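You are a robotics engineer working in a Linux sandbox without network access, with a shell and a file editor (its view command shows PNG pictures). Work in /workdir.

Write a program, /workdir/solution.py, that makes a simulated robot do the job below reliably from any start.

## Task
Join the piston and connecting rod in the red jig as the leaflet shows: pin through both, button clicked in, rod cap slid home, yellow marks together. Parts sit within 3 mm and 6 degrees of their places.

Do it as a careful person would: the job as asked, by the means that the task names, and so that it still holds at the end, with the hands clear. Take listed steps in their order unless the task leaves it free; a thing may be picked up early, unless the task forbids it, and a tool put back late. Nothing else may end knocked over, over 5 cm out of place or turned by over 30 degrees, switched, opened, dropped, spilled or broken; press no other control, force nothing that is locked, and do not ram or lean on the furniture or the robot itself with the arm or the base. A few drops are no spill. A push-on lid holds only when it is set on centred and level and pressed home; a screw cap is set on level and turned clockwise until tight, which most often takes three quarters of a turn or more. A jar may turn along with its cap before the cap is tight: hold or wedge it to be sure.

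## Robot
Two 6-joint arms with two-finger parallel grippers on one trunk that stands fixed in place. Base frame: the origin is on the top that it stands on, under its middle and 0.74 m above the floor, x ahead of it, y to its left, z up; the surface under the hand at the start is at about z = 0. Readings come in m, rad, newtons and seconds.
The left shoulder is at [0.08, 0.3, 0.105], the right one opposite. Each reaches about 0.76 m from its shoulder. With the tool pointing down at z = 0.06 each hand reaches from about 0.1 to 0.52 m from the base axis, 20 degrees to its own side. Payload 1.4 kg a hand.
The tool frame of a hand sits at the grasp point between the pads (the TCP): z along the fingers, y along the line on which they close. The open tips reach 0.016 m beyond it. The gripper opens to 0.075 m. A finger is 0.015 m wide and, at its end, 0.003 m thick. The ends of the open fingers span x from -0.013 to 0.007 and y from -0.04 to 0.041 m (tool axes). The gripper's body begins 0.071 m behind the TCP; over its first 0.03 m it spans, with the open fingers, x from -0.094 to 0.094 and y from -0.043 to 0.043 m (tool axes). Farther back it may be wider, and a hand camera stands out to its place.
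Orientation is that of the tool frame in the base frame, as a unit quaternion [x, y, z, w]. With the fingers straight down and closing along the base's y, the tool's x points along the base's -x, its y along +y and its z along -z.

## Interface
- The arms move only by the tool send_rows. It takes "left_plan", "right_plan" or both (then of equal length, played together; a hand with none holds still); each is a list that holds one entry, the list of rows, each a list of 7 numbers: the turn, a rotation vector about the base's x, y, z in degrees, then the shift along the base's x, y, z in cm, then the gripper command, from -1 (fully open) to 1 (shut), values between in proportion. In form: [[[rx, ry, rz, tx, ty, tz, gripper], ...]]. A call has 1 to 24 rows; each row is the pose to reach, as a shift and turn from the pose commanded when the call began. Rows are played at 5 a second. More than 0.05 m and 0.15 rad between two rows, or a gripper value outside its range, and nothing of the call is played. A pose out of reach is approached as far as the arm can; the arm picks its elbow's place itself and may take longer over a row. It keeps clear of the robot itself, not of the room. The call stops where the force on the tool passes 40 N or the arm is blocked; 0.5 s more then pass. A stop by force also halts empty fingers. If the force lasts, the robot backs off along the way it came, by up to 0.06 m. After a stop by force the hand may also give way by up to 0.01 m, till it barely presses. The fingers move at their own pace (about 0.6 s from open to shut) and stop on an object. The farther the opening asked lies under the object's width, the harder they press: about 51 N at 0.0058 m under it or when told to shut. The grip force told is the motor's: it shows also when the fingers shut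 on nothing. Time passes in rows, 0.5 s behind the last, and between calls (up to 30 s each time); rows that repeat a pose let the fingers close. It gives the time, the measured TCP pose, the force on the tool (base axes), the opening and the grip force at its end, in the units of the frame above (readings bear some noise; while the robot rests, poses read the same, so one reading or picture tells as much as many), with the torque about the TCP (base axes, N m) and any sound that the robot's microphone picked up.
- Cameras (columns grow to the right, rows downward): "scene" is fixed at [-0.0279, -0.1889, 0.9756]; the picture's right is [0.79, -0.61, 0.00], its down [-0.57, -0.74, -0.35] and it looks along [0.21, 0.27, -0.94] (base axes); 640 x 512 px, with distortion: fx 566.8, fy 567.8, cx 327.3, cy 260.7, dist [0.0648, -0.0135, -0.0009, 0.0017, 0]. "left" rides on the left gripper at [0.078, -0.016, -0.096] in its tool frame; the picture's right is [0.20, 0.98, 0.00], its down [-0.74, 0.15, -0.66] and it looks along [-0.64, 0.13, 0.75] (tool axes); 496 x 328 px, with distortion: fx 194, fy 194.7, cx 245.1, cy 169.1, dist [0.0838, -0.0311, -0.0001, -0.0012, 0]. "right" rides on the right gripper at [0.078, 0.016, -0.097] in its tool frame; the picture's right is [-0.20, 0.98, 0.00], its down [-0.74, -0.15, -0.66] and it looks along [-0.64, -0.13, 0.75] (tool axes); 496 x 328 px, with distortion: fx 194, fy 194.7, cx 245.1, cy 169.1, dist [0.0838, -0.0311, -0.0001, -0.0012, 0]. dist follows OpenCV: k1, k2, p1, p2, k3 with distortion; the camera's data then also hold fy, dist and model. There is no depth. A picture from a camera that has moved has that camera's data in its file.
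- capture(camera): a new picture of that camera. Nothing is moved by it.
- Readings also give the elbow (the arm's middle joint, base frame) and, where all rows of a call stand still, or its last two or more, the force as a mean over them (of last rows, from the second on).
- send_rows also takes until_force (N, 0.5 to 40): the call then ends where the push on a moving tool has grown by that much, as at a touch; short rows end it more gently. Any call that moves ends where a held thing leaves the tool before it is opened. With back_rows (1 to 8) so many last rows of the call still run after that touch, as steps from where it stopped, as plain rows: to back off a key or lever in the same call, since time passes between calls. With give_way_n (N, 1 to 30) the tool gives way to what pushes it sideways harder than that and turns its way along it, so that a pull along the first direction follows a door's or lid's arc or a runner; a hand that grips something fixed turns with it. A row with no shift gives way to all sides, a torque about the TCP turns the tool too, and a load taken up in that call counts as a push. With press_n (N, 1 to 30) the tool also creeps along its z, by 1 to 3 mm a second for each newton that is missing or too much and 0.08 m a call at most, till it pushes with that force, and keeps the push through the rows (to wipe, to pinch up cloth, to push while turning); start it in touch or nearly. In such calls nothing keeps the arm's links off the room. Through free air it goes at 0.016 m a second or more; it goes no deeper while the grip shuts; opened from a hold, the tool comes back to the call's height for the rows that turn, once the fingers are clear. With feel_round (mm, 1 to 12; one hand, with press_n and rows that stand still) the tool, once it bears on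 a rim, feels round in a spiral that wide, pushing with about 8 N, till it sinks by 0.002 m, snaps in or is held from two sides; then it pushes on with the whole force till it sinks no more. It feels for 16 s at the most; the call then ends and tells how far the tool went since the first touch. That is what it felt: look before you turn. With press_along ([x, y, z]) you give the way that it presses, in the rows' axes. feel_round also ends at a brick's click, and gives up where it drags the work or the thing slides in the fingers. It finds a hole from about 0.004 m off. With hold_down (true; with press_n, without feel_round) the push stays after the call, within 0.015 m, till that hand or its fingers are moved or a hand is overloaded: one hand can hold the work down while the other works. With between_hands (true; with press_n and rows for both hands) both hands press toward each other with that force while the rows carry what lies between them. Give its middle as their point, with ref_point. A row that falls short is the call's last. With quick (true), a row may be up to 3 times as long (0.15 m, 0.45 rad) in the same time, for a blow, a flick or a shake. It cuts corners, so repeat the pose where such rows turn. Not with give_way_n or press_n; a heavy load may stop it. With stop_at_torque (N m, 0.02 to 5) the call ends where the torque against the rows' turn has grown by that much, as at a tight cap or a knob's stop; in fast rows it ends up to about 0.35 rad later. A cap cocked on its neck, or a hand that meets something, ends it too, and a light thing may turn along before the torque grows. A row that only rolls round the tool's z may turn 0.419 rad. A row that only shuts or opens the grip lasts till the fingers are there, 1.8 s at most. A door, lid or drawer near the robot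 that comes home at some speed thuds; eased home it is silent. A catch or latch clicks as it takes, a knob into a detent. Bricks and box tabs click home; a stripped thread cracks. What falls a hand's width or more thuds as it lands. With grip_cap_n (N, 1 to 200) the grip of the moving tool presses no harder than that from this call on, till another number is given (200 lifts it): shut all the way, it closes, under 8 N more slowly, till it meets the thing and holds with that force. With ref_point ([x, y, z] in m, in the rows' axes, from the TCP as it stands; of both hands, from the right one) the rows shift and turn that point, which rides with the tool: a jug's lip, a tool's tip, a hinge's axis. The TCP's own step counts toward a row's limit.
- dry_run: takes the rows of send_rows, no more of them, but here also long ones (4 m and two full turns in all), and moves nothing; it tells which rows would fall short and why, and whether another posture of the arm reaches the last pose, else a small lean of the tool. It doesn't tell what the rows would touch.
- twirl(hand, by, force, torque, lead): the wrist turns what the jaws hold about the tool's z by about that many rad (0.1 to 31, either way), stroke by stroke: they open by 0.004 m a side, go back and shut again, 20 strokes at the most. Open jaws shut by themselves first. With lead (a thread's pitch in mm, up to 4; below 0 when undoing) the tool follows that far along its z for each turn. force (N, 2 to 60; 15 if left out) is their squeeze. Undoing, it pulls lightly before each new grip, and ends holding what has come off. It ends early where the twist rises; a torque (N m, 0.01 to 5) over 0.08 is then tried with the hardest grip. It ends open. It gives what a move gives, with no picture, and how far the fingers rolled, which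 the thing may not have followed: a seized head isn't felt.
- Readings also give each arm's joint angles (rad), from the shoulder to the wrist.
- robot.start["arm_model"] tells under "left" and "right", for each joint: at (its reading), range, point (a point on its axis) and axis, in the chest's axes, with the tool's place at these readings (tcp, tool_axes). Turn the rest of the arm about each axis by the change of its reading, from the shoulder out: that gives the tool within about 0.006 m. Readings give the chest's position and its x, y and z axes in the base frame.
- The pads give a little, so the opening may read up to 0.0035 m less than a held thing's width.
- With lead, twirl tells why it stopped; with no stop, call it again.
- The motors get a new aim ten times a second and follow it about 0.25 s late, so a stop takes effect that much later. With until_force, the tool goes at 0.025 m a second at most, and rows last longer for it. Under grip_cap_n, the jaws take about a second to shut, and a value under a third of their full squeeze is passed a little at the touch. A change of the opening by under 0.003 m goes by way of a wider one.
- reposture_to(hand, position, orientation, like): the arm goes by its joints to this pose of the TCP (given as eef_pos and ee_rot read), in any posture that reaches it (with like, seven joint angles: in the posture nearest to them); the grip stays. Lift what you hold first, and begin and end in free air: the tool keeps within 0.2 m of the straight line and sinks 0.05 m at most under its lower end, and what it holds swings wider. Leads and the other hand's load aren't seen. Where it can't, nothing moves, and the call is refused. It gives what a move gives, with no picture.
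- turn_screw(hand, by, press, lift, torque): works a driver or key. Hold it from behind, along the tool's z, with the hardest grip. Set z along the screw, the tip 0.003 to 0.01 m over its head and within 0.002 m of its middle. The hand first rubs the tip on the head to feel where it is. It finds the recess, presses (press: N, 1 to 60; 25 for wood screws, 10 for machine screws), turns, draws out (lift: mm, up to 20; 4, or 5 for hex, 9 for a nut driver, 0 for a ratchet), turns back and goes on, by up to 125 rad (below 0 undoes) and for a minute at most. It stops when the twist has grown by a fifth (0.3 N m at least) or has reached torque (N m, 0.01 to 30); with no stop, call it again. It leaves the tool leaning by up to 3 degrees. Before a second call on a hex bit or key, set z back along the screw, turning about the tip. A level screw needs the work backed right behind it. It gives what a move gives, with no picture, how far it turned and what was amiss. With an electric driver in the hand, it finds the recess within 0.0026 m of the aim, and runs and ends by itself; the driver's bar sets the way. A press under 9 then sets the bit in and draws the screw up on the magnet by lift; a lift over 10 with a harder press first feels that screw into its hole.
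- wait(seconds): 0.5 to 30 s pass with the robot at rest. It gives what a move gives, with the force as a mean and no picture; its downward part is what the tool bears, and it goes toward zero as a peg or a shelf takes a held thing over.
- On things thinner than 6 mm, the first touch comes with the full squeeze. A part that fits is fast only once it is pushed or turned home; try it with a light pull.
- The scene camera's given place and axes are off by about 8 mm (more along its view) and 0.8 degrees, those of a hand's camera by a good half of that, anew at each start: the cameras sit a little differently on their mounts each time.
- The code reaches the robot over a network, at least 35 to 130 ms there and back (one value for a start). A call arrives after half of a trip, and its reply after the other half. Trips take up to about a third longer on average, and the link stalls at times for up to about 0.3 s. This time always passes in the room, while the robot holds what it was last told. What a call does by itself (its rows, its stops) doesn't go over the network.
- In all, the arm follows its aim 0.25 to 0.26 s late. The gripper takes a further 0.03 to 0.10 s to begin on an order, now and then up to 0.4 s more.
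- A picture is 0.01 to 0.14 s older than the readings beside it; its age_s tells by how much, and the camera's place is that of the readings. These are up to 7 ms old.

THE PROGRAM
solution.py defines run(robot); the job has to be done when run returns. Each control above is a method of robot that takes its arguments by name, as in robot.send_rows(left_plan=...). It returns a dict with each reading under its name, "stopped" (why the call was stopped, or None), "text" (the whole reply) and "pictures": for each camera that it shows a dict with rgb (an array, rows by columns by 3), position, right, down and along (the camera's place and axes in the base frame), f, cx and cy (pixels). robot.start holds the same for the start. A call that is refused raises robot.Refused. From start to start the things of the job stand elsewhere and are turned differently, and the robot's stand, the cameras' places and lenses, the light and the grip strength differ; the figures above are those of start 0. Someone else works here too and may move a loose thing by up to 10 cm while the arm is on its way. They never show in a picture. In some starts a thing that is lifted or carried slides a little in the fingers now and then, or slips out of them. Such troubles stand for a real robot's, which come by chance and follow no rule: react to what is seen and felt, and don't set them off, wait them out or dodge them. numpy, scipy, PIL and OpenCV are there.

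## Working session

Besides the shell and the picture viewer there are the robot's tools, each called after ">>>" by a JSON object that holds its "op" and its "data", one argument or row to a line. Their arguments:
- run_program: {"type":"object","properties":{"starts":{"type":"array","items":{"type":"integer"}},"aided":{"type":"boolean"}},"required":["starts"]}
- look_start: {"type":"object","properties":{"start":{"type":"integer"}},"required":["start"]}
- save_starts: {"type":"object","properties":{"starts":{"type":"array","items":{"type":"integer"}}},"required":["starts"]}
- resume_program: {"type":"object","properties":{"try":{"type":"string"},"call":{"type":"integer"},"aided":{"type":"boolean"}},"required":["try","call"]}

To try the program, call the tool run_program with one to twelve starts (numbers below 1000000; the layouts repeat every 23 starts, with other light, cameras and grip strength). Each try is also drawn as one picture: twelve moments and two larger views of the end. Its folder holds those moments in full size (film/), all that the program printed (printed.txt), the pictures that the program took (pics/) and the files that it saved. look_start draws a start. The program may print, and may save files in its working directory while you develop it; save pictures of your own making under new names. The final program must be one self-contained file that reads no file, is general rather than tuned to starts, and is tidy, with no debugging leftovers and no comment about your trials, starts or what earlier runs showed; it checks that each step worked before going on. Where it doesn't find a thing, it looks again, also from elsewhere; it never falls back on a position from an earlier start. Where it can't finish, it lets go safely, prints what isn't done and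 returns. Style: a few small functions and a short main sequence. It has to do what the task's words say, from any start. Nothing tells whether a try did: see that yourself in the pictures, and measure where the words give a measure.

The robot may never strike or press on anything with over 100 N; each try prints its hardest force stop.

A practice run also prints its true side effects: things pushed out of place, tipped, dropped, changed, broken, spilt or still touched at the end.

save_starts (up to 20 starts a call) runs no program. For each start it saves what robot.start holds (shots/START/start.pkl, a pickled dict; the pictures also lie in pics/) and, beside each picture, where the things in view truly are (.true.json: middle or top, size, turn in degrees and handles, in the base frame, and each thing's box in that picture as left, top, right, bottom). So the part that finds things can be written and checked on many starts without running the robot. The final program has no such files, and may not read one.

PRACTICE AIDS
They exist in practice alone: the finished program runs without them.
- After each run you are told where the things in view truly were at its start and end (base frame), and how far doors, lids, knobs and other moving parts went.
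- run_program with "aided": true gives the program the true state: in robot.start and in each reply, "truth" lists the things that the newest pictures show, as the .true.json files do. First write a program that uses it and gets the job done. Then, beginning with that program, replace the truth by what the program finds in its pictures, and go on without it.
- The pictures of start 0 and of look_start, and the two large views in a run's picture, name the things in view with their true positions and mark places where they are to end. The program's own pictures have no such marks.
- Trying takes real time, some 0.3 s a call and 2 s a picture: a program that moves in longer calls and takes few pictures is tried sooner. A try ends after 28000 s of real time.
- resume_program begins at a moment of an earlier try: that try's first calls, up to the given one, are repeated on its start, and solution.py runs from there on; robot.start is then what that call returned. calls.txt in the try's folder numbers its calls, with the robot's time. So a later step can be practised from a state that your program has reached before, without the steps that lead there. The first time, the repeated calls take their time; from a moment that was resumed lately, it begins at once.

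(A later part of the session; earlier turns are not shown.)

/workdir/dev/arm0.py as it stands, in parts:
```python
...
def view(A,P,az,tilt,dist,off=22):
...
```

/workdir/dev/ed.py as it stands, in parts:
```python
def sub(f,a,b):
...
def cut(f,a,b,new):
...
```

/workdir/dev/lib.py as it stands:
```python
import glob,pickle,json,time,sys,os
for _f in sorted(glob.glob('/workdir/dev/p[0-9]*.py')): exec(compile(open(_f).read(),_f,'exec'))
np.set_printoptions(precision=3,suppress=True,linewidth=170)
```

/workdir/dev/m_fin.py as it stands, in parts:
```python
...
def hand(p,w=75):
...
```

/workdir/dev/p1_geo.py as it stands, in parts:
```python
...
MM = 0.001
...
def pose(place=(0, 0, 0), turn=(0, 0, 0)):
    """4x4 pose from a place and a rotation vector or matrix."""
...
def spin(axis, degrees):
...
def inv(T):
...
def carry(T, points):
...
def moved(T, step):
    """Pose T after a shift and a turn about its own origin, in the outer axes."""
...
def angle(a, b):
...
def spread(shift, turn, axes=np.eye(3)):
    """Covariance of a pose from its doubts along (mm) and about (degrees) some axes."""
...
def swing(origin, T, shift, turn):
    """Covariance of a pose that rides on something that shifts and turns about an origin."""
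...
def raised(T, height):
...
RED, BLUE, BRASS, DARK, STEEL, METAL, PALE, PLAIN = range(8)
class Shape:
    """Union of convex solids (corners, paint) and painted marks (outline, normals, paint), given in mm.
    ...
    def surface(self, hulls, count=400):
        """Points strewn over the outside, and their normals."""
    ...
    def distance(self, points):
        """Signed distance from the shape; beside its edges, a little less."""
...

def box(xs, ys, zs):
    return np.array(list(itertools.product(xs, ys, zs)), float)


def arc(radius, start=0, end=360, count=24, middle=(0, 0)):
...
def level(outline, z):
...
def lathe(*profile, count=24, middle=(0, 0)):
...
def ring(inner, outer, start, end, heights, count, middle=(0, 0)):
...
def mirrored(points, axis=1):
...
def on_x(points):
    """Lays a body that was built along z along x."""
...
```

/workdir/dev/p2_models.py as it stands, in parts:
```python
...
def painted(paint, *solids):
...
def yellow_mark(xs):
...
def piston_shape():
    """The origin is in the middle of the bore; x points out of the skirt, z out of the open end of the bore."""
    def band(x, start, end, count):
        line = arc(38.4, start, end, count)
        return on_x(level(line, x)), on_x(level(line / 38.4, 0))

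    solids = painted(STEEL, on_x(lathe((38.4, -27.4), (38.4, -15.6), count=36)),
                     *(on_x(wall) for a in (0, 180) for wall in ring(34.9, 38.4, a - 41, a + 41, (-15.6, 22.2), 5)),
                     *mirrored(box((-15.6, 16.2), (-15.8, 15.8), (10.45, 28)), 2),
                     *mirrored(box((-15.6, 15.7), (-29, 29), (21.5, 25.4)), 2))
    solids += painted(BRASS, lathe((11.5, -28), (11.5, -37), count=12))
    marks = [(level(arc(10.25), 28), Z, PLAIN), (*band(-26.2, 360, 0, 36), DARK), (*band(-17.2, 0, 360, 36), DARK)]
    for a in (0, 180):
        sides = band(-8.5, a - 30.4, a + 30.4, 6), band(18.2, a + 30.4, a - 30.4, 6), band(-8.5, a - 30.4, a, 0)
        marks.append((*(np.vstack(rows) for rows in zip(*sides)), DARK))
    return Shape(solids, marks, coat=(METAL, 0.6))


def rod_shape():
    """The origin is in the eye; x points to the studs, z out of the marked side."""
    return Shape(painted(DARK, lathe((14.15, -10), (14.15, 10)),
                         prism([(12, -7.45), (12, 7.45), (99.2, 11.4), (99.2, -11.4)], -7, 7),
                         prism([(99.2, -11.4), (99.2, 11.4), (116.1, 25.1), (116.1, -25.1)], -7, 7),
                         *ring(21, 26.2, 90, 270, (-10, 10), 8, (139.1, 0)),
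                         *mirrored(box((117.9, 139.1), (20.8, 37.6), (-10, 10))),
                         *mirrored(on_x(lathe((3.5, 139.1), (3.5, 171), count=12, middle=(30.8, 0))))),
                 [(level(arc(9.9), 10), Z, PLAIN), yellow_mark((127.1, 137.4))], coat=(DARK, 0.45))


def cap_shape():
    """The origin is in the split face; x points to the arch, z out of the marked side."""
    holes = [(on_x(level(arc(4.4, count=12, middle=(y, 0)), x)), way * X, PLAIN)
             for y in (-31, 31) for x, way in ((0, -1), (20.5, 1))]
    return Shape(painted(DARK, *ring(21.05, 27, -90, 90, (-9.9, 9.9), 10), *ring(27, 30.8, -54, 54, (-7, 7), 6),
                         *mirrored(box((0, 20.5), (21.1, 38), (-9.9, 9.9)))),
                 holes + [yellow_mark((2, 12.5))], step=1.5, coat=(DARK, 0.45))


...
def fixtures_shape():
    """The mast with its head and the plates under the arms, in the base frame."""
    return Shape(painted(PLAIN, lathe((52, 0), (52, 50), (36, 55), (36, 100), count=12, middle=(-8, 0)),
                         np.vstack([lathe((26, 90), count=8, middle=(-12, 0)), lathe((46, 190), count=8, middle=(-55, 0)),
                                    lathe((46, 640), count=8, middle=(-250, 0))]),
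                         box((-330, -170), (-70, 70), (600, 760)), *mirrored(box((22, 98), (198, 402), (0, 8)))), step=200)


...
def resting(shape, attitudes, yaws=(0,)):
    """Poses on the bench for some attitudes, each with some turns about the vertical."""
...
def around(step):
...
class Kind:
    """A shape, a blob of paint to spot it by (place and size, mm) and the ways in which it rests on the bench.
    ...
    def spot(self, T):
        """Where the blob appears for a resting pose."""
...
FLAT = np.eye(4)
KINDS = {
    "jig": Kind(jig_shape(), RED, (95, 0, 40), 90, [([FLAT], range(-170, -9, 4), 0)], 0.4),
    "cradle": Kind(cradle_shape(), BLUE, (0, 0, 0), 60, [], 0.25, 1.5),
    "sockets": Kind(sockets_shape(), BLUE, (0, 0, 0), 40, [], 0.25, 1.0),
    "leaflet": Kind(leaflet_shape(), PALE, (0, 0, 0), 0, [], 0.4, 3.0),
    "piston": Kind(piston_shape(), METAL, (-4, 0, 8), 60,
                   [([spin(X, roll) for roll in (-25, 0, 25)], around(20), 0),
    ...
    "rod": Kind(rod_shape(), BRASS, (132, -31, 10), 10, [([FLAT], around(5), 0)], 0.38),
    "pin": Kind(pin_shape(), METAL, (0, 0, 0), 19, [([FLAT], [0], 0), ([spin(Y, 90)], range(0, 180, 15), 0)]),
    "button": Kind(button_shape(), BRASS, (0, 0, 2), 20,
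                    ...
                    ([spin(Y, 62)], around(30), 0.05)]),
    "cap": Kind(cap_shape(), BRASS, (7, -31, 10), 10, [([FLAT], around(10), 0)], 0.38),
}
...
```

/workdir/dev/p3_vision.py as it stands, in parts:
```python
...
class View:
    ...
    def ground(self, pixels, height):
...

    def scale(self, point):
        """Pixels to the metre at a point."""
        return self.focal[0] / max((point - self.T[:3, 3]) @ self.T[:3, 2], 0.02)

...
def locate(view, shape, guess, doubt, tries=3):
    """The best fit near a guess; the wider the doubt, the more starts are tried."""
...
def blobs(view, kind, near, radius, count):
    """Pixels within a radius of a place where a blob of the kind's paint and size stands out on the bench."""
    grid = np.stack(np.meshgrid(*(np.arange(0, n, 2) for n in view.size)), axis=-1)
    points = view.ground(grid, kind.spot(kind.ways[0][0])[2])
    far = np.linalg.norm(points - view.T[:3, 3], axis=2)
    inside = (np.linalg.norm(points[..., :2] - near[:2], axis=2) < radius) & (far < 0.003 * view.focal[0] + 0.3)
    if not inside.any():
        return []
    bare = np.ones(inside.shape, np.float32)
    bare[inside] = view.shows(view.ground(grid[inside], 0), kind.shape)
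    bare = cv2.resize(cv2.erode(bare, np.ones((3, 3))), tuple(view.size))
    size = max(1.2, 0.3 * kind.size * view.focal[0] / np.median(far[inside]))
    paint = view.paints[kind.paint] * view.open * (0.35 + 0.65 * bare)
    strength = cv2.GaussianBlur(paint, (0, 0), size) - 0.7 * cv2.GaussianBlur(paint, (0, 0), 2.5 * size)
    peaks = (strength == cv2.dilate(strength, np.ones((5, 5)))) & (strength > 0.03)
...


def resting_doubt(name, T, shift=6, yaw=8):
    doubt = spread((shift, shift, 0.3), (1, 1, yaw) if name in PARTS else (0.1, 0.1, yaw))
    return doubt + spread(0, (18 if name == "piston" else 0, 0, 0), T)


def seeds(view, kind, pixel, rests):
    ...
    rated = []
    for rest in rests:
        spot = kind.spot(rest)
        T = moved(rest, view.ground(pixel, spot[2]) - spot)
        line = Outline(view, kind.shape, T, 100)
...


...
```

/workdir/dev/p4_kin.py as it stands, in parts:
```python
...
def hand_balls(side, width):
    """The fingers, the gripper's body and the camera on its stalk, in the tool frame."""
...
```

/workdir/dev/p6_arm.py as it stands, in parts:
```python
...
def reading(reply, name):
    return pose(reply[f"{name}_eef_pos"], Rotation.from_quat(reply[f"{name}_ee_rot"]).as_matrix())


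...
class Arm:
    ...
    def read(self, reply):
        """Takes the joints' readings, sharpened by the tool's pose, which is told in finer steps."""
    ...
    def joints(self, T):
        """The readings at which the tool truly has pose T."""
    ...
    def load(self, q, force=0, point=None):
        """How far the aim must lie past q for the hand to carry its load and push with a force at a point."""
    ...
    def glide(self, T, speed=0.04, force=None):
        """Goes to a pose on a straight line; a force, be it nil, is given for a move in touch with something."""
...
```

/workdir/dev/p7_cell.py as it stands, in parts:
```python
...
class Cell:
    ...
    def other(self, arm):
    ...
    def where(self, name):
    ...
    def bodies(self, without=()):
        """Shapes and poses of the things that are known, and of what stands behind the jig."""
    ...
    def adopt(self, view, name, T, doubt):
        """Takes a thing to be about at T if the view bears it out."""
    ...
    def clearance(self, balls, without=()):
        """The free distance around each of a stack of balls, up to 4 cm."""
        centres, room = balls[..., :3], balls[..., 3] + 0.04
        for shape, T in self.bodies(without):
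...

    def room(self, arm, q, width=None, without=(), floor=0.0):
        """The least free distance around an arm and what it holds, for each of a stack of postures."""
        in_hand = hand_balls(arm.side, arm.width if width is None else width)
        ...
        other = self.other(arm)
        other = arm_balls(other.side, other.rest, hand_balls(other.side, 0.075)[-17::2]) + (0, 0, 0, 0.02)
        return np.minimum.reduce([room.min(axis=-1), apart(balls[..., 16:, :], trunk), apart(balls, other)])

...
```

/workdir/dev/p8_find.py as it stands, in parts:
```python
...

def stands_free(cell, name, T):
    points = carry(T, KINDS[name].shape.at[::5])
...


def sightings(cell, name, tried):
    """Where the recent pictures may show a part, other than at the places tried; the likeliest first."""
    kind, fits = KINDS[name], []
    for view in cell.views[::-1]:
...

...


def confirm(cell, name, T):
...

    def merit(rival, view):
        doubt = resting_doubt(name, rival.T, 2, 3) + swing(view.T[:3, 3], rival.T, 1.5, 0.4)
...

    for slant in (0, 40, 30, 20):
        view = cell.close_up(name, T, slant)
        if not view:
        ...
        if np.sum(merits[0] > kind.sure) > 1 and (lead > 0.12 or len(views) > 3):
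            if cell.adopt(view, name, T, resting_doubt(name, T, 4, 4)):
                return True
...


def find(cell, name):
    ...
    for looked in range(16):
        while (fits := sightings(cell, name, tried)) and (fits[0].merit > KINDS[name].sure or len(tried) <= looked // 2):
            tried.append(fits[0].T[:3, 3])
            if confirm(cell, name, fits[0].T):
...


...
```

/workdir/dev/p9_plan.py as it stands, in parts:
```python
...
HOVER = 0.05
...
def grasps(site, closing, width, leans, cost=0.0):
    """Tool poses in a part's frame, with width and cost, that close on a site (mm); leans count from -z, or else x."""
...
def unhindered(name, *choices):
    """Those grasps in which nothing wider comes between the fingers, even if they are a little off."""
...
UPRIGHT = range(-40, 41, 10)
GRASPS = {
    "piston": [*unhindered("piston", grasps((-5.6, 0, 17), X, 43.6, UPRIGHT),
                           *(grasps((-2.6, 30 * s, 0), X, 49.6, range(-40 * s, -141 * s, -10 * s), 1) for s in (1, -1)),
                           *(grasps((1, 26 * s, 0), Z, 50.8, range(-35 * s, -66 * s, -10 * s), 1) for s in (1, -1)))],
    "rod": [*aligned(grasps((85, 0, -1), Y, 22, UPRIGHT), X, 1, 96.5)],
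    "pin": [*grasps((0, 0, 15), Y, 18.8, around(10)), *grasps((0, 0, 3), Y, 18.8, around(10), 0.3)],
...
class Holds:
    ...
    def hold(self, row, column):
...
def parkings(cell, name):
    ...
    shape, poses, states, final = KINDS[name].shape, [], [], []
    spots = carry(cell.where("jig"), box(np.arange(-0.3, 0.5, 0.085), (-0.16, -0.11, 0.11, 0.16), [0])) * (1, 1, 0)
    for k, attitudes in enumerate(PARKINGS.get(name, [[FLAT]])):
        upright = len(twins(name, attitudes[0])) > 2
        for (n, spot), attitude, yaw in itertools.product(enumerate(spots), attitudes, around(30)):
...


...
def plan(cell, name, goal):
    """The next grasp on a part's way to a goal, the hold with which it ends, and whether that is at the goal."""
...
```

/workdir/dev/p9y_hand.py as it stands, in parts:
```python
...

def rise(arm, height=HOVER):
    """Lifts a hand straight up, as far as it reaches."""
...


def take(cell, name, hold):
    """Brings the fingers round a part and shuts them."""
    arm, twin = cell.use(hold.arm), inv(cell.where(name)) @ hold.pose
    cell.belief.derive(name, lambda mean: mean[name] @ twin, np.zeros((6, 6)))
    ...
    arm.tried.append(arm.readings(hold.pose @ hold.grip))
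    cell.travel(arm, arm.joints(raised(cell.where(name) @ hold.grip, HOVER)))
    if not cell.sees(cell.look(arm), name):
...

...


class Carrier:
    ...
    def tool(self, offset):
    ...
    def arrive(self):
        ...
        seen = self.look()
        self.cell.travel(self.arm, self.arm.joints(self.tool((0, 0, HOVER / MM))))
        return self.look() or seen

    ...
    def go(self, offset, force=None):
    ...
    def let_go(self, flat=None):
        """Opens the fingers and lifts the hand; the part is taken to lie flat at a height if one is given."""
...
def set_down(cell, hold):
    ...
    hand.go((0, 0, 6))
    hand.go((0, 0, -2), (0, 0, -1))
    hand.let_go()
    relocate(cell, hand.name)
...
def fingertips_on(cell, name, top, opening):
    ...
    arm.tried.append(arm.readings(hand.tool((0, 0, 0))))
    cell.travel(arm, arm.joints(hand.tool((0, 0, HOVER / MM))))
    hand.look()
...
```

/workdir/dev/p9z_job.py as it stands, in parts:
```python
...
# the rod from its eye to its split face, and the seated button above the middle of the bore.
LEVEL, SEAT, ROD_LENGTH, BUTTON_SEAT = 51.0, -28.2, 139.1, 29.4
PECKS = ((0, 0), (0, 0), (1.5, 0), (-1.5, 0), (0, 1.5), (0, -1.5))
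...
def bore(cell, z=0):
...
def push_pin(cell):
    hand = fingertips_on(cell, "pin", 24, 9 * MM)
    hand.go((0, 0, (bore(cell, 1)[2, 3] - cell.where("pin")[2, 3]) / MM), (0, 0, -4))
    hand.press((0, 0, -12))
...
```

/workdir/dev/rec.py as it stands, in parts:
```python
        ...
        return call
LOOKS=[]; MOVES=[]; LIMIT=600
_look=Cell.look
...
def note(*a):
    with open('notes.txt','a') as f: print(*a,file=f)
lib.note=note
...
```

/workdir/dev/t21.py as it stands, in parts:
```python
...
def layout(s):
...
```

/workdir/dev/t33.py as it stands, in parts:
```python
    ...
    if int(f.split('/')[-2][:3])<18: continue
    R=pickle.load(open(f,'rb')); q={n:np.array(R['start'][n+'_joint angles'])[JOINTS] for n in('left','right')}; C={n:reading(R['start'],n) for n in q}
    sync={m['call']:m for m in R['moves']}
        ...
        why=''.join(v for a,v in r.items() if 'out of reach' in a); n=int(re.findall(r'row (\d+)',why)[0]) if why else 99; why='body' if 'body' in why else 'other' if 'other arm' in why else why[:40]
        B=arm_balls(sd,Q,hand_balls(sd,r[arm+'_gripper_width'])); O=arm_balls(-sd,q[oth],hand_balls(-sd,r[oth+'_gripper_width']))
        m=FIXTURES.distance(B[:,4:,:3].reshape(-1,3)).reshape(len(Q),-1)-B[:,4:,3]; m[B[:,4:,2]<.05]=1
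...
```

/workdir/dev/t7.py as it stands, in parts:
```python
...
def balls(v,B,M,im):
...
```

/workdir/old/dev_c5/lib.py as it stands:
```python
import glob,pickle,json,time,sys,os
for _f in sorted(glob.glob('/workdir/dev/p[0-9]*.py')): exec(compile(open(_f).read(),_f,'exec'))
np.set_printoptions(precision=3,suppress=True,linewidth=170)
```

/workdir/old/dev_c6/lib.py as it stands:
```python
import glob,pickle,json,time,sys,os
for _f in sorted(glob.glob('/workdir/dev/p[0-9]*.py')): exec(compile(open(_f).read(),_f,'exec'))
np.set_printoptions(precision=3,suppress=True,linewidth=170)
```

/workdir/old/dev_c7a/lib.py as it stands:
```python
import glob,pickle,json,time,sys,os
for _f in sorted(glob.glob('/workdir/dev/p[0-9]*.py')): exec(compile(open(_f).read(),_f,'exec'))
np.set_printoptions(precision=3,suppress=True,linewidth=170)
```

```bash
cd /workdir/dev; cat > /tmp/e.py <<'E'
from ed import *
f='p2_models.py'
cut(f,'    solids = painted(STEEL, on_x(lathe((38.4, -27.4)','    return Shape(solids, marks, coat=(METAL, 0.6))','''    solids = painted(STEEL, on_x(lathe((38.4, -28.7), (38.4, -16.9), count=36)),
                     *(on_x(wall) for a in (0, 180) for wall in ring(34.9, 38.4, a - 41, a + 41, (-16.9, 20.9), 5)),
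                     *mirrored(box((-16.9, 14.9), (-15.8, 15.8), (10.45, 28)), 2),
                     *mirrored(box((-16.9, 14.4), (-29, 29), (21.5, 25.4)), 2))
    solids += painted(BRASS, lathe((11.5, -28), (11.5, -37), count=12))
    marks = [(level(arc(10.25), 28), Z, PLAIN), (*band(-27.5, 360, 0, 36), DARK), (*band(-18.5, 0, 360, 36), DARK)]
    for a in (0, 180):
        sides = band(-9.8, a - 30.4, a + 30.4, 6), band(16.9, a + 30.4, a - 30.4, 6), band(-9.8, a - 30.4, a, 0)
        marks.append((*(np.vstack(rows) for rows in zip(*sides)), DARK))
''')
sub(f,'Shape(painted(DARK, lathe((14.15, -10)','Shape(painted(PLAIN, lathe((14.15, -10)')
sub(f,'Shape(painted(DARK, *ring(21.05, 27','Shape(painted(PLAIN, *ring(21.05, 27')
sub(f,'yellow_mark((127.1, 137.4))], coat=(DARK, 0.45))','yellow_mark((127.1, 137.4))], coat=(METAL, 0.6))')
sub(f,'step=1.5, coat=(DARK, 0.45))','step=1.5, coat=(METAL, 0.6))')
cut(f,'    "piston": Kind(piston_shape()','    "pin": Kind(','''    "piston": Kind(piston_shape(), METAL, (-5, 0, 8), 60,
                   [([spin(X, -25), FLAT, spin(X, 25), spin(Y, 11)], around(20), 0),
                    ([spin(X, roll) for roll in (-105, -65, 65, 105, 140, 180, 220)], around(24), 0),
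                    ([spin(Y, 90)], around(30), 0), ([spin(Y, -90)], around(20), 0)], 0.37),
    "rod": Kind(rod_shape(), BRASS, (132, -31, 10), 10, [([FLAT], around(5), 0)], 0.43),
''')
sub(f,'[([FLAT], around(10), 0)], 0.38)','[([FLAT], around(10), 0)])')
sub(f,'lathe((52, 0), (52, 50), (36, 55), (36, 100), count=12, middle=(-8, 0))','lathe((52, 0), (52, 50), (44, 100), count=12, middle=(-8, 0))')
sub(f,'lathe((26, 90), count=8, middle=(-12, 0)), lathe((46, 190), count=8, middle=(-55, 0))','lathe((48, 90), count=8, middle=(-8, 0)), lathe((60, 190), count=8, middle=(-50, 0))')
f='p9_plan.py'
cut(f,'    "piston": [*unhindered','    "rod": [','''    "piston": [*unhindered("piston", grasps((-6.9, 0, 17), X, 43.6, UPRIGHT), grasps((-6.9, 0, -17), X, 43.6, range(140, 221, 10)),
                           *(grasps((-3.9, 30 * s, 0), X, 49.6, range(-40 * s, -141 * s, -10 * s), 1) for s in (1, -1)),
                           *(grasps((0, 26 * s, 0), Z, 50.8, range(-35 * s, -146 * s, -10 * s), 1) for s in (1, -1)))],
''')
sub(f,'''(-0.16, -0.11, 0.11, 0.16), [0])) * (1, 1, 0)
''','''(-0.16, -0.11, 0.11, 0.16), [0])) * (1, 1, 0)
    spots = spots[np.linalg.norm(spots, axis=1) > 0.14]
''')
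sub('p9z_job.py','51.0, -28.2, 139.1','51.0, -26.9, 139.1')
f='p1_geo.py'
sub(f,'''def box(xs, ys, zs):''','''def distance(bodies, points, most):
    """Signed distance of some points from the nearest of some shapes with their poses, up to a limit."""
    least = np.zeros(points.shape[:-1]) + most
    for shape, T in bodies:
        near = np.linalg.norm(points - carry(T, shape.middle), axis=-1) < shape.radius + least
        least[near] = np.minimum(least[near], shape.distance(carry(inv(T), points[near])))
    return least


def box(xs, ys, zs):''')
f='p7_cell.py'
cut(f,'        centres, room = balls[..., :3]','\n    def room(','''        return distance(self.bodies(without), balls[..., :3], balls[..., 3] + 0.04) - balls[..., 3]
''')
sub(f,'hand_balls(other.side, 0.075)[-17::2]) + (0, 0, 0, 0.02)','hand_balls(other.side, 0.075)[::3]) + (0, 0, 0, 0.022)')
sub(f,'> KINDS[name].sure\n','> min(KINDS[name].sure, 0.38)\n')
f='p3_vision.py'
sub(f,'''    def scale(self, point):''','''    def surface(self, pixels, height):
        """Where the rays of some pixels pass at a height over the bench, or over a plate or the jig's top."""
        points = self.ground(pixels, height)
        for shelf in (6 * MM, 40.3 * MM):
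            above = self.ground(pixels, height + shelf)
            borne = distance(self.screens, above - (height + MM) * Z, MM) < 0
            points[borne] = above[borne]
        return points

    def scale(self, point):''')
sub(f,'    points = view.ground(grid, kind.spot(kind.ways[0][0])[2])','    points = view.surface(grid, kind.spot(kind.ways[0][0])[2])')
sub(f,'T = moved(rest, view.ground(pixel, spot[2]) - spot)','T = moved(rest, view.surface([pixel], spot[2])[0] - spot)')
sub(f,'spread(0, (18 if name == "piston" else 0, 0, 0), T)','(name == "piston") * spread(0.5, (18, 4, 4), T)')
f='p8_find.py'
cut(f,'def stands_free','\n\ndef sightings','''def gaps(cell, name, T):
    """How far the points of a part at pose T are from the things that are known."""
    return distance(cell.bodies([name]), carry(T, KINDS[name].shape.at[::5]), 0.01)


def stands_free(cell, name, T):
    return np.mean(gaps(cell, name, T) < -2 * MM) < 0.12
''')
cut(f,'    def merit(rival, view):','\n    for slant in (0, 40','''    def doubt(T, shift):
        propped = gaps(cell, name, T).min() < 2 * MM
        return resting_doubt(name, T, shift, 4) + propped * spread((0, 0, 2), (4, 4, 0))

    def merit(rival, view):
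        fit = locate(view, kind.shape, rival.T, doubt(rival.T, 2) + swing(view.T[:3, 3], rival.T, 1.5, 0.4), 2)
        return fit.merit * kind.allowances[rival.way]
''')
sub(f,'cell.adopt(view, name, T, resting_doubt(name, T, 4, 4))','cell.adopt(view, name, T, doubt(T, 4))')
f='p9y_hand.py'
cut(f,'def rise(','\n\ndef take(','''def over(arm, T):
    """The pose at which a hand hovers over T, a little lower where it does not reach so high."""
    for hover in (raised(T, share * HOVER) for share in (1, 0.85, 0.7, 0.4)):
        with contextlib.suppress(Setback):
            arm.joints(hover)
            return hover
    return T


def rise(arm):
    arm.glide(over(arm, arm.tool()), 0.05)
''')
sub(f,'arm.joints(raised(cell.where(name) @ hold.grip, HOVER))','arm.joints(over(arm, cell.where(name) @ hold.grip))')
sub(f,'self.arm.joints(self.tool((0, 0, HOVER / MM)))','self.arm.joints(over(self.arm, self.tool((0, 0, 0))))')
sub(f,'arm.joints(hand.tool((0, 0, HOVER / MM)))','arm.joints(over(arm, hand.tool((0, 0, 0))))')
sub(f,'''    hand.go((0, 0, -2), (0, 0, -1))
    hand.let_go()''','''    hand.go((0, 0, -3), (0, 0, 0))
    hand.let_go()''')
sub(f,'''    hand.go((0, 0, -2), (0, 0, -1))
    return hand''','''    hand.go((0, 0, -3), (0, 0, 0))
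    return hand''')
sub('p9z_job.py','''    hand.go((0, 0, (bore(cell, 1)[2, 3] - cell.where("pin")[2, 3]) / MM), (0, 0, -4))''','''    hand.go((0, 0, (bore(cell, -2)[2, 3] - cell.where("pin")[2, 3]) / MM), (0, 0, 0))''')
sub('rec.py','LIMIT=600','LIMIT=520')
E
./r /tmp/e.py; ./r t37.py 1 cap > /tmp/a.txt; (./r t37.py 1 rod >> /tmp/a.txt &) ; ./r t37.py 2 piston; cat /tmp/a.txt; ./r t34.py 020_start10 piston 4 60 81 83 128 140 | cut -c1-250;  ./r t34.py 020_start8 piston 4 60 33 35 37 | cut -c1-250
```

```text
piston true 30 [0.   0.24 0.37 0.47] first 0.83 false [0.17 0.24 0.3  0.35] 4.6s
cap true 48 [0.4  0.57 0.65 0.7 ] first 0.98 false [0.26 0.37 0.4  0.45] 1.0s
rod true 92 [0.16 0.42 0.61 0.68] first 0.91 false [0.08 0.19 0.23 0.28] 1.4s
81 [140. 130. 113.] [(3, np.float64(0.59), np.float64(0.62), 0.95, 1, 7, [3.0, -0.0, 1.0]), (2, np.float64(0.29), np.float64(0.3), 0.96, 1, 4, [8.0, 7.0, -5.0]), (1, np.float64(0.23), np.float64(0.23), 0.98, 1, 3, [3.0, -21.0, 9.0])]
83 [135. 126. 109.] [(3, np.float64(0.57), np.float64(0.59), 0.94, 1, 5, [3.0, 0.0, -0.0]), (2, np.float64(0.27), np.float64(0.31), 0.88, 1, 8, [-8.0, 7.0, -3.0]), (1, np.float64(0.22), np.float64(0.23), 0.98, 1, 5, [-10.0, 18.0, 10.0])]
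128 [126. 117. 101.] [(3, np.float64(0.52), np.float64(0.55), 0.93, 1, 4, [4.0, -0.0, -1.0]), (2, np.float64(0.26), np.float64(0.27), 0.91, 1, 1, [0.0, 2.0, -3.0]), (1, np.float64(0.2), np.float64(0.22), 0.95, 1, 4, [-4.0, 4.0, 11.0])]
140 [127. 118. 101.] [(3, np.float64(0.55), np.float64(0.59), 0.9, 1, 6, [3.0, 0.0, 0.0]), (2, np.float64(0.26), np.float64(0.3), 0.79, 1, 5, [-7.0, 5.0, -4.0]), (1, np.float64(0.21), np.float64(0.23), 0.93, 1, 2, [-21.0, 2.0, 14.0])]
33 [142. 131. 106.] [(0, np.float64(0.48), np.float64(0.49), 0.99, 1, 2, [-9.0, 2.0, -2.0]), (1, np.float64(0.38), np.float64(0.4), 0.99, 1, 7, [-9.0, 2.0, -1.0]), (2, np.float64(0.22), np.float64(0.23), 0.92, 1, 0, [-13.0, -5.0, -14.0])]
35 [147. 136. 109.] [(0, np.float64(0.58), np.float64(0.58), 1.0, 1, 1, [-11.0, -0.0, 0.0]), (1, np.float64(0.26), np.float64(0.26), 1.0, 1, 1, [-21.0, -10.0, -1.0]), (3, np.float64(0.25), np.float64(0.26), 1.0, 1, 3, [-6.0, -13.0, -13.0])]
37 [147. 136. 110.] [(0, np.float64(0.58), np.float64(0.59), 0.99, 1, 1, [-9.0, -0.0, -0.0]), (1, np.float64(0.49), np.float64(0.51), 0.98, 1, 9, [-9.0, -0.0, -0.0]), (2, np.float64(0.21), np.float64(0.22), 0.93, 1, 1, [-9.0, -7.0, -14.0])]
```

```bash
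cd /workdir/dev; (./r t21.py 4 7 8 9 > /tmp/a.txt &) ; ./r t21.py 15 18 21 22 1; sleep 5; cat /tmp/a.txt; cat > /tmp/t.py <<'E'
from t21 import *
cell=layout(10); J=cell.where('jig'); g=J@pose((-.027,0,.051))
for A in (spin(Y,-90),spin(Z,90)@spin(Y,-90),spin(Z,200)@spin(Y,-90),spin(X,180),spin(Z,130)@spin(X,140)):
    T=moved(resting(KINDS['piston'].shape,[A])[0],np.array([.353,.33,0])); o=''
    try:
        for k in range(5):
            cell.belief.mean['piston']=T; a,b,done=plan(cell,'piston',g); le=lambda h:angle((h.pose@h.grip)[:3,2],-Z); o+=f"{a.arm.name[0].upper()}{le(a):.0f}/{le(b):.0f}w{a.width*1000:.0f} "; T=b.pose
            if done: break
    except Setback: o+='FAIL'
    print(o)
E
./r /tmp/t.py
```

```text
15:  | pis L10/10 (0s) | rod L0/0 (0s) | pin R20/20 (0s) | but R13/30 L20/20 (2s) | cap R0/0 (0s)
18:  | pis L35/55 L50/40 (1s) | rod R10/10 (0s) | pin R30/30 (0s) | but R30/45 L40/30 L20/20 (4s) | cap R0/0 (0s)
21:  | pis L20/20 (0s) | rod L0/0 (0s) | pin L20/20 (0s) | but L20/20 (0s) | cap L0/0 L0/0 (1s)
22:  | pis L10/10 (0s) | rod L10/10 (0s) | pin R30/30 (0s) | but L0/0 (4s) | cap R20/20o7 R0/0 (1s)
1:  | pis L10/10 L10/10 (0s) | rod R10/10 (0s) | pin L0/0 L40/50 L10/10 (3s) | but R0/0 L40/30 L20/20 (3s) | cap R0/0 (0s)
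4:  | pis L2/40 L10/10 (1s) | rod L0/0 (0s) | pin L30/30 (1s) | but R0/0 L20/20 (3s) | cap L0/0 (0s)
7:  | pis L10/10 L10/10 (0s) | rod L0/0 (0s) | pin L30/30o12 (5s) | but L20/20o12 L20/20 (4s) | cap R0/0 (0s)
8:  | pis L8/20 L10/10 (0s) | rod R10/10 (0s) | pin L20/20 (0s) | but R0/0 L10/10 (3s) | cap R0/0 (0s)
L45/45w51 L50/40w44 
L55/35w51 R50/40w44 L10/10w44 
L45/45w51 L50/40w44 
L40/50w50 R50/40w44 L10/10w44 
L0/50w50 R50/40w44 L10/10w44 
```

>>> {"op": "run_program", "data": {
  "starts": [10,39,40,18,42,45],
  "aided": true
}}

```text
start 10: the program ran to its end; ended at 1016 s after 342 calls; force stops 0; side effects: none; picture: runs/021_start10/film.png
truly, at the start (base frame, m): piston middle [0.354, 0.298, 0.038], turned 1.0 degrees; connecting rod middle [0.155, 0.04, 0.01], turned 92.0 degrees; gudgeon pin middle [0.339, 0.035, 0.009], turned -88.0 degrees; rod cap middle [0.414, -0.263, 0.01], turned -2.0 degrees; pin button middle [0.419, -0.17, 0.008], turned -165.0 degrees; leaflet middle [0.547, 0.084, 0.133], turned -84.0 degrees; rod nut carton middle [0.613, -0.399, 0.027], turned -88.0 degrees; rod nut carton middle [0.608, -0.575, 0.027], turned -86.0 degrees; scraper ring carton middle [0.623, 0.582, 0.04], turned -86.0 degrees; scraper ring carton middle [0.62, 0.675, 0.04], turned -87.0 degrees
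truly, at the end (base frame, m): piston middle [0.255, 0.14, 0.052], turned -90.0 degrees; connecting rod middle [0.255, 0.058, 0.051], turned -90.0 degrees; rod cap middle [0.255, -0.018, 0.052], turned -90.0 degrees; pin button middle [0.255, 0.136, 0.083], turned 47.0 degrees
Setback: the left arm was held up: stopped in row 1 (left hand): the held thing left the tool; the commanded pose is now the measured one.
To report: the pin slipped from the fingers and was dropped.

start 39: the program ran to its end; ended at 783 s after 288 calls; force stops 0; side effects: none; picture: runs/021_start39/film.png
truly, at the start (base frame, m): piston middle [0.345, 0.479, 0.039], turned 8.0 degrees; connecting rod middle [0.377, 0.204, 0.01], turned 92.0 degrees; gudgeon pin middle [0.129, -0.012, 0.024], turned 81.0 degrees; rod cap middle [0.427, 0.003, 0.01], turned -12.0 degrees; pin button middle [0.171, -0.189, 0.008], turned -116.0 degrees; leaflet middle [0.583, 0.266, 0.133], turned -89.0 degrees; rod nut carton middle [0.613, -0.299, 0.027], turned -88.0 degrees; rod nut carton middle [0.624, -0.387, 0.027], turned -87.0 degrees; scraper ring carton middle [0.623, 0.589, 0.04], turned -96.0 degrees
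truly, at the end (base frame, m): piston middle [0.255, 0.24, 0.052], turned -90.0 degrees; connecting rod middle [0.255, 0.158, 0.051], turned -90.0 degrees; rod cap middle [0.255, 0.082, 0.052], turned -90.0 degrees; pin button middle [0.255, 0.236, 0.083], turned 152.0 degrees; rod nut carton middle [0.613, -0.299, 0.027], turned -88.0 degrees

start 40: the program ran to its end; ended at 826 s after 284 calls; force stops 0; side effects: none; picture: runs/021_start40/film.png
truly, at the start (base frame, m): piston middle [0.323, 0.509, 0.038], turned 85.0 degrees; connecting rod middle [0.36, 0.243, 0.01], turned -86.0 degrees; gudgeon pin middle [0.163, 0.077, 0.024], turned 159.0 degrees; rod cap middle [0.182, -0.191, 0.01], turned 163.0 degrees; pin button middle [0.162, -0.033, 0.008], turned -84.0 degrees; rod nut carton middle [0.613, -0.299, 0.027], turned -88.0 degrees; leaflet middle [0.591, 0.146, 0.133], turned -90.0 degrees; rod nut carton middle [0.624, -0.387, 0.027], turned -87.0 degrees; scraper ring carton middle [0.623, 0.589, 0.04], turned -96.0 degrees
truly, at the end (base frame, m): piston middle [0.255, 0.24, 0.052], turned -90.0 degrees; connecting rod middle [0.255, 0.158, 0.051], turned -90.0 degrees; rod cap middle [0.255, 0.082, 0.052], turned -90.0 degrees; pin button middle [0.255, 0.236, 0.083], turned -174.0 degrees; rod nut carton middle [0.613, -0.299, 0.027], turned -88.0 degrees

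start 18: the program ran to its end; ended at 1154 s after 382 calls; force stops 0; side effects: none; picture: runs/021_start18/film.png
truly, at the start (base frame, m): piston middle [0.159, 0.305, 0.025], turned 5.0 degrees; connecting rod middle [0.357, -0.012, 0.01], turned -89.0 degrees; gudgeon pin middle [0.384, -0.228, 0.024], turned -117.0 degrees; rod cap middle [0.184, -0.147, 0.01], turned 41.0 degrees; pin button middle [0.187, -0.288, 0.008], turned -70.0 degrees; rod nut carton middle [0.613, -0.399, 0.027], turned -88.0 degrees; leaflet middle [0.571, 0.077, 0.133], turned -93.0 degrees; scraper ring carton middle [0.623, 0.489, 0.04], turned -96.0 degrees; rod nut carton middle [0.608, -0.575, 0.027], turned -86.0 degrees; scraper ring carton middle [0.623, 0.582, 0.04], turned -86.0 degrees; scraper ring carton middle [0.62, 0.675, 0.04], turned -87.0 degrees
truly, at the end (base frame, m): piston middle [0.255, 0.14, 0.052], turned -90.0 degrees; connecting rod middle [0.255, 0.058, 0.051], turned -90.0 degrees; rod cap middle [0.255, -0.018, 0.052], turned -90.0 degrees; pin button middle [0.255, 0.136, 0.083], turned -84.0 degrees
Setback: the left arm was held up: stopped in row 10 (left hand): the held thing left the tool; the commanded pose is now the measured one.
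To report: the piston slipped from the fingers and was dropped.
Setback: the right arm was held up: out of reach.
Setback: the right arm was held up: out of reach.
Setback: the right arm was held up: out of reach.
Setback: the right arm was held up: out of reach.
Setback: the right arm was held up: out of reach.
Setback: the right arm was held up: out of reach.

start 42: the program ran to its end; ended at 806 s after 293 calls; force stops 0; side effects: none; picture: runs/021_start42/film.png
truly, at the start (base frame, m): piston middle [0.152, 0.171, 0.038], turned -70.0 degrees; connecting rod middle [0.384, 0.022, 0.01], turned -89.0 degrees; gudgeon pin middle [0.328, -0.256, 0.024], turned -104.0 degrees; rod cap middle [0.36, -0.2, 0.01], turned 114.0 degrees; pin button middle [0.31, -0.14, 0.008], turned -116.0 degrees; rod nut carton middle [0.613, -0.399, 0.027], turned -88.0 degrees; scraper ring carton middle [0.623, 0.489, 0.04], turned -96.0 degrees; rod nut carton middle [0.624, -0.487, 0.027], turned -87.0 degrees; leaflet middle [0.562, -0.016, 0.133], turned -91.0 degrees; rod nut carton middle [0.608, -0.575, 0.027], turned -86.0 degrees; scraper ring carton middle [0.623, 0.582, 0.04], turned -86.0 degrees; scraper ring carton middle [0.62, 0.675, 0.04], turned -87.0 degrees
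truly, at the end (base frame, m): piston middle [0.255, 0.14, 0.052], turned -90.0 degrees; connecting rod middle [0.255, 0.058, 0.051], turned -90.0 degrees; rod cap middle [0.255, -0.018, 0.052], turned -90.0 degrees; pin button middle [0.255, 0.136, 0.083], turned -146.0 degrees

start 45: the program ran to its end; ended at 978 s after 367 calls; force stops 0; side effects: none; picture: runs/021_start45/film.png
truly, at the start (base frame, m): piston middle [0.337, 0.392, 0.038], turned -96.0 degrees; connecting rod middle [0.364, 0.031, 0.01], turned -76.0 degrees; gudgeon pin middle [0.383, -0.25, 0.024], turned -55.0 degrees; rod cap middle [0.077, -0.102, 0.01], turned -1.0 degrees; pin button middle [0.187, -0.077, 0.008], turned -124.0 degrees; rod nut carton middle [0.613, -0.399, 0.027], turned -88.0 degrees; rod nut carton middle [0.624, -0.487, 0.027], turned -87.0 degrees; leaflet middle [0.565, 0.017, 0.133], turned -83.0 degrees; rod nut carton middle [0.608, -0.575, 0.027], turned -86.0 degrees; scraper ring carton middle [0.623, 0.582, 0.04], turned -86.0 degrees; scraper ring carton middle [0.62, 0.675, 0.04], turned -87.0 degrees
truly, at the end (base frame, m): piston middle [0.255, 0.14, 0.052], turned -90.0 degrees; connecting rod middle [0.255, 0.058, 0.051], turned -90.0 degrees; rod cap middle [0.255, -0.018, 0.052], turned -90.0 degrees; pin button middle [0.255, 0.136, 0.083], turned -29.0 degrees
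Setback: the right arm was held up: stopped in row 8 (right hand): the held thing left the tool; the commanded pose is now the measured one.
To report: the pin slipped from the fingers and was dropped.
Setback: the right arm was held up: stopped in row 9 (right hand): the held thing left the tool; the commanded pose is now the measured one.
To report: the cap slipped from the fingers and was dropped.
```

```bash
cd /workdir/dev; cp -r /workdir/dev /workdir/old/dev_c7b; rm -f /workdir/old/dev_c7?/*.pkl; cat > sum.sh <<'E'
#!/bin/bash
for d in /workdir/runs/$1_start*; do echo -n "$(basename $d) $(tail -1 $d/notes.txt | cut -d' ' -f1-4) MB$(tail -1 $d/notes.txt | awk '{print $NF}'): "; grep -E "^STEP|^PRINT" $d/notes.txt | grep -v ": done" | sed 's/STEP //; s/ call /@/; s/PRINT Setback: /!/; s/the \(left\|right\) arm was held up: //' | cut -c1-40 | tr '\n' ';'; echo; done
E
chmod +x sum.sh; ./sum.sh 021; cat > t38.py <<'E'
"t38 run : what happened round drops and stops"
from lib import *
for f in sorted(glob.glob(f'/workdir/runs/{sys.argv[1]}*/rec.pkl')):
    R=pickle.load(open(f,'rb')); C=R['calls']; run=f.split('/')[-2]
    for i,(k,kw,r) in enumerate(C):
        if r.get('heard') and 'snap' not in str(r['heard']): print(run,i,'heard',r['heard'])
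        for a,b in r.items():
            if 'out of reach' in a: print(run,i,a[:5],b[:90],r[a.split()[0]+'_eef_pos'],np.array(r[a.split()[0]+'_joint angles'])[JOINTS].round(2))
        if r.get('stopped') and 'left the tool' in r['stopped']:
            arm=[a for a in ('left','right') if a+'_plan' in kw][0]; held=[l for l in R['looks'] if l['call']<i+8]
            name=next((w for w in re.findall(r'To report: the (\w+)',open(f.replace('rec.pkl','notes.txt')).read())[sum('left the tool' in str(c[2].get('stopped')) for c in C[:i]):]),'') if (re:=__import__('re')) else ''
            print(run,i,name,r['stopped'][:30])
            for j in range(i-4,i+2):
                k,kw,r=C[j]; t=r.get('truth'); t=t['things'] if isinstance(t,dict) else t or []
                print('    ',j,k,r.get('time_s'),len(kw.get(arm+'_plan',[[]])[0]),r.get(arm+'_eef_pos'),r.get(arm+'_gripper_width'),r.get(arm+'_gripper_force'),[(x['centre'],x['tilt']) for x in t if x['name']=={'piston':'piston','rod':'connecting rod','pin':'gudgeon pin','button':'pin button','cap':'rod cap'}.get(name)][:1])
E
./r t38.py 021
```

```text
021_start10 wall 2374 cpu 363 MB513: survey@0;find_parts@20;seat_piston@48;lay_rod@101;slide_rod@146;insert_pin@180;!stopped in row 1 (left hand): the held ;PRINT To report: the pin slipped from th;insert_pin@198;insert_button@247;lay_cap@294;slide_cap@317;retire@341;
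021_start18 wall 2530 cpu 346 MB553: survey@0;find_parts@18;seat_piston@46;!stopped in row 10 (left hand): the held;PRINT To report: the piston slipped from;seat_piston@72;!out of reach.;seat_piston@124;lay_rod@162;slide_rod@186;insert_pin@215;insert_button@243;!out of reach.;insert_button@249;!out of reach.;insert_button@255;!out of reach.;insert_button@261;!out of reach.;insert_button@268;!out of reach.;insert_button@274;push_button@322;lay_cap@335;slide_cap@357;retire@381;
021_start39 wall 1821 cpu 254 MB525: survey@0;find_parts@17;seat_piston@45;seat_piston@76;lay_rod@104;slide_rod@131;insert_pin@157;insert_button@180;push_button@223;lay_cap@232;slide_cap@262;retire@286;
021_start40 wall 1925 cpu 293 MB558: survey@0;find_parts@19;seat_piston@46;lay_rod@96;slide_rod@119;insert_pin@145;push_pin@166;push_pin@181;insert_button@194;push_button@217;lay_cap@228;slide_cap@254;retire@282;
021_start42 wall 1952 cpu 246 MB523: survey@0;find_parts@20;seat_piston@61;lay_rod@94;slide_rod@118;insert_pin@160;insert_button@189;lay_cap@212;slide_cap@265;retire@292;
021_start45 wall 2227 cpu 289 MB535: survey@0;find_parts@18;seat_piston@50;seat_piston@83;lay_rod@115;slide_rod@139;insert_pin@165;!stopped in row 8 (right hand): the held;PRINT To report: the pin slipped from th;insert_pin@186;push_pin@243;insert_button@256;push_button@282;lay_cap@295;!stopped in row 9 (right hand): the held;PRINT To report: the cap slipped from th;lay_cap@318;slide_cap@341;retire@366;
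021_start10 191 pin stopped in row 1 (left hand): 
     187 send_rows 612.0 9 [0.3522, 0.0382, 0.0214] 0.0369 0.0 [([0.339, 0.035, 0.009], 90)]
     188 send_rows 613.6 5 [0.3523, 0.0382, 0.0215] 0.0179 52.7 [([0.338, 0.036, 0.009], 90)]
     189 send_rows 615.8 8 [0.3533, 0.038, 0.0715] 0.0 41.3 [([0.355, 0.034, 0.01], 90)]
     190 capture None 0 None None None [([0.355, 0.034, 0.01], 90)]
     191 send_rows 619.8 24 [0.3544, 0.0377, 0.0724] 0.0 40.7 [([0.355, 0.034, 0.01], 90)]
     192 reposture_to 620.6 0 [0.3545, 0.0379, 0.0723] 0.0 40.8 [([0.355, 0.034, 0.01], 90)]
021_start18 60 piston stopped in row 10 (left hand):
     56 send_rows 240.2 5 [0.1859, 0.3794, 0.0293] 0.0749 0.2 [([0.189, 0.348, 0.025], 90)]
     57 send_rows 241.8 5 [0.1854, 0.3798, 0.0292] 0.0504 56.8 [([0.19, 0.348, 0.025], 90)]
     58 send_rows 244.3 9 [0.1876, 0.381, 0.0781] 0.0504 56.7 [([0.191, 0.35, 0.073], 90)]
     59 capture None 0 None None None [([0.191, 0.35, 0.073], 90)]
     60 send_rows 248.9 24 [0.2165, 0.3904, 0.1526] 0.0 38.2 [([0.188, 0.295, 0.025], 90)]
     61 reposture_to 249.8 0 [0.2167, 0.39, 0.1521] 0.0 38.5 [([0.188, 0.295, 0.025], 90)]
021_start18 109 right row 1 (row 1: the arm would meet the robot's body; short by 0.004 m and 0.017 rad) [0.069, -0.12, 0.0943] [ 2.48 -0.08  2.51  1.22  2.4  -0.98]
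021_start18 247 right row 1 (row 1: the arm would meet the robot's body; short by 0.015 m and 0.07 rad) [0.2029, -0.274, 0.0788] [ 1.04 -0.37  2.5   1.24  2.06 -0.98]
021_start18 253 right row 21 (row 21: the arm would meet the robot's body; short by 0.004 m and 0.017 rad) [0.1965, -0.2885, 0.076] [-0.77 -0.26  2.46  1.27  1.11  0.86]
021_start18 259 right row 13 (row 13: the arm would meet the robot's body; short by 0.006 m and 0.035 rad) [0.2007, -0.2951, 0.0784] [-0.5  -0.67  2.5   1.23  0.88 -1.42]
021_start18 266 right row 4 (row 4: the arm would meet the robot's body; short by 0.005 m and 0.035 rad) [0.2087, -0.3127, 0.0799] [-0.94 -0.48  2.53  1.17  1.05  0.89]
021_start18 272 right row 23 (row 23: the arm would meet the robot's body; short by 0.018 m and 0.087 rad) [0.2046, -0.2789, 0.0766] [ 0.7  -0.53  2.46  1.32  2.29  1.83]
021_start45 175 pin stopped in row 8 (right hand):
     171 capture None 0 None None None [([0.383, -0.25, 0.024], 0)]
     172 send_rows 521.6 5 [0.3792, -0.2464, 0.0802] 0.0371 0.0 [([0.383, -0.25, 0.024], 0)]
     173 send_rows 524.1 9 [0.3792, -0.247, 0.0468] 0.0371 0.0 [([0.383, -0.25, 0.024], 0)]
     174 send_rows 525.7 5 [0.3793, -0.2474, 0.0469] 0.0179 57.0 [([0.383, -0.25, 0.024], 0)]
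     175 send_rows 528.3 8 [0.3781, -0.2477, 0.0937] 0.0 44.1 [([0.352, -0.252, 0.01], 90)]
     176 reposture_to 529.1 0 [0.3781, -0.2478, 0.0936] 0.0 43.2 [([0.352, -0.252, 0.01], 90)]
021_start45 307 cap stopped in row 9 (right hand):
     303 capture None 0 None None None [([0.077, -0.102, 0.01], 0)]
     304 send_rows 843.5 5 [0.0789, -0.0789, 0.0533] 0.0281 0.0 [([0.077, -0.102, 0.01], 0)]
     305 send_rows 845.9 9 [0.0782, -0.0787, 0.0192] 0.0281 0.0 [([0.077, -0.102, 0.01], 0)]
     306 send_rows 847.5 5 [0.078, -0.0785, 0.0195] 0.0199 57.2 [([0.076, -0.102, 0.01], 0)]
     307 send_rows 850.2 9 [0.0789, -0.0761, 0.0719] 0.0 43.8 [([0.07, -0.093, 0.01], 0)]
     308 reposture_to 851.0 0 [0.079, -0.0761, 0.0719] 0.0 43.9 [([0.07, -0.093, 0.01], 0)]
```

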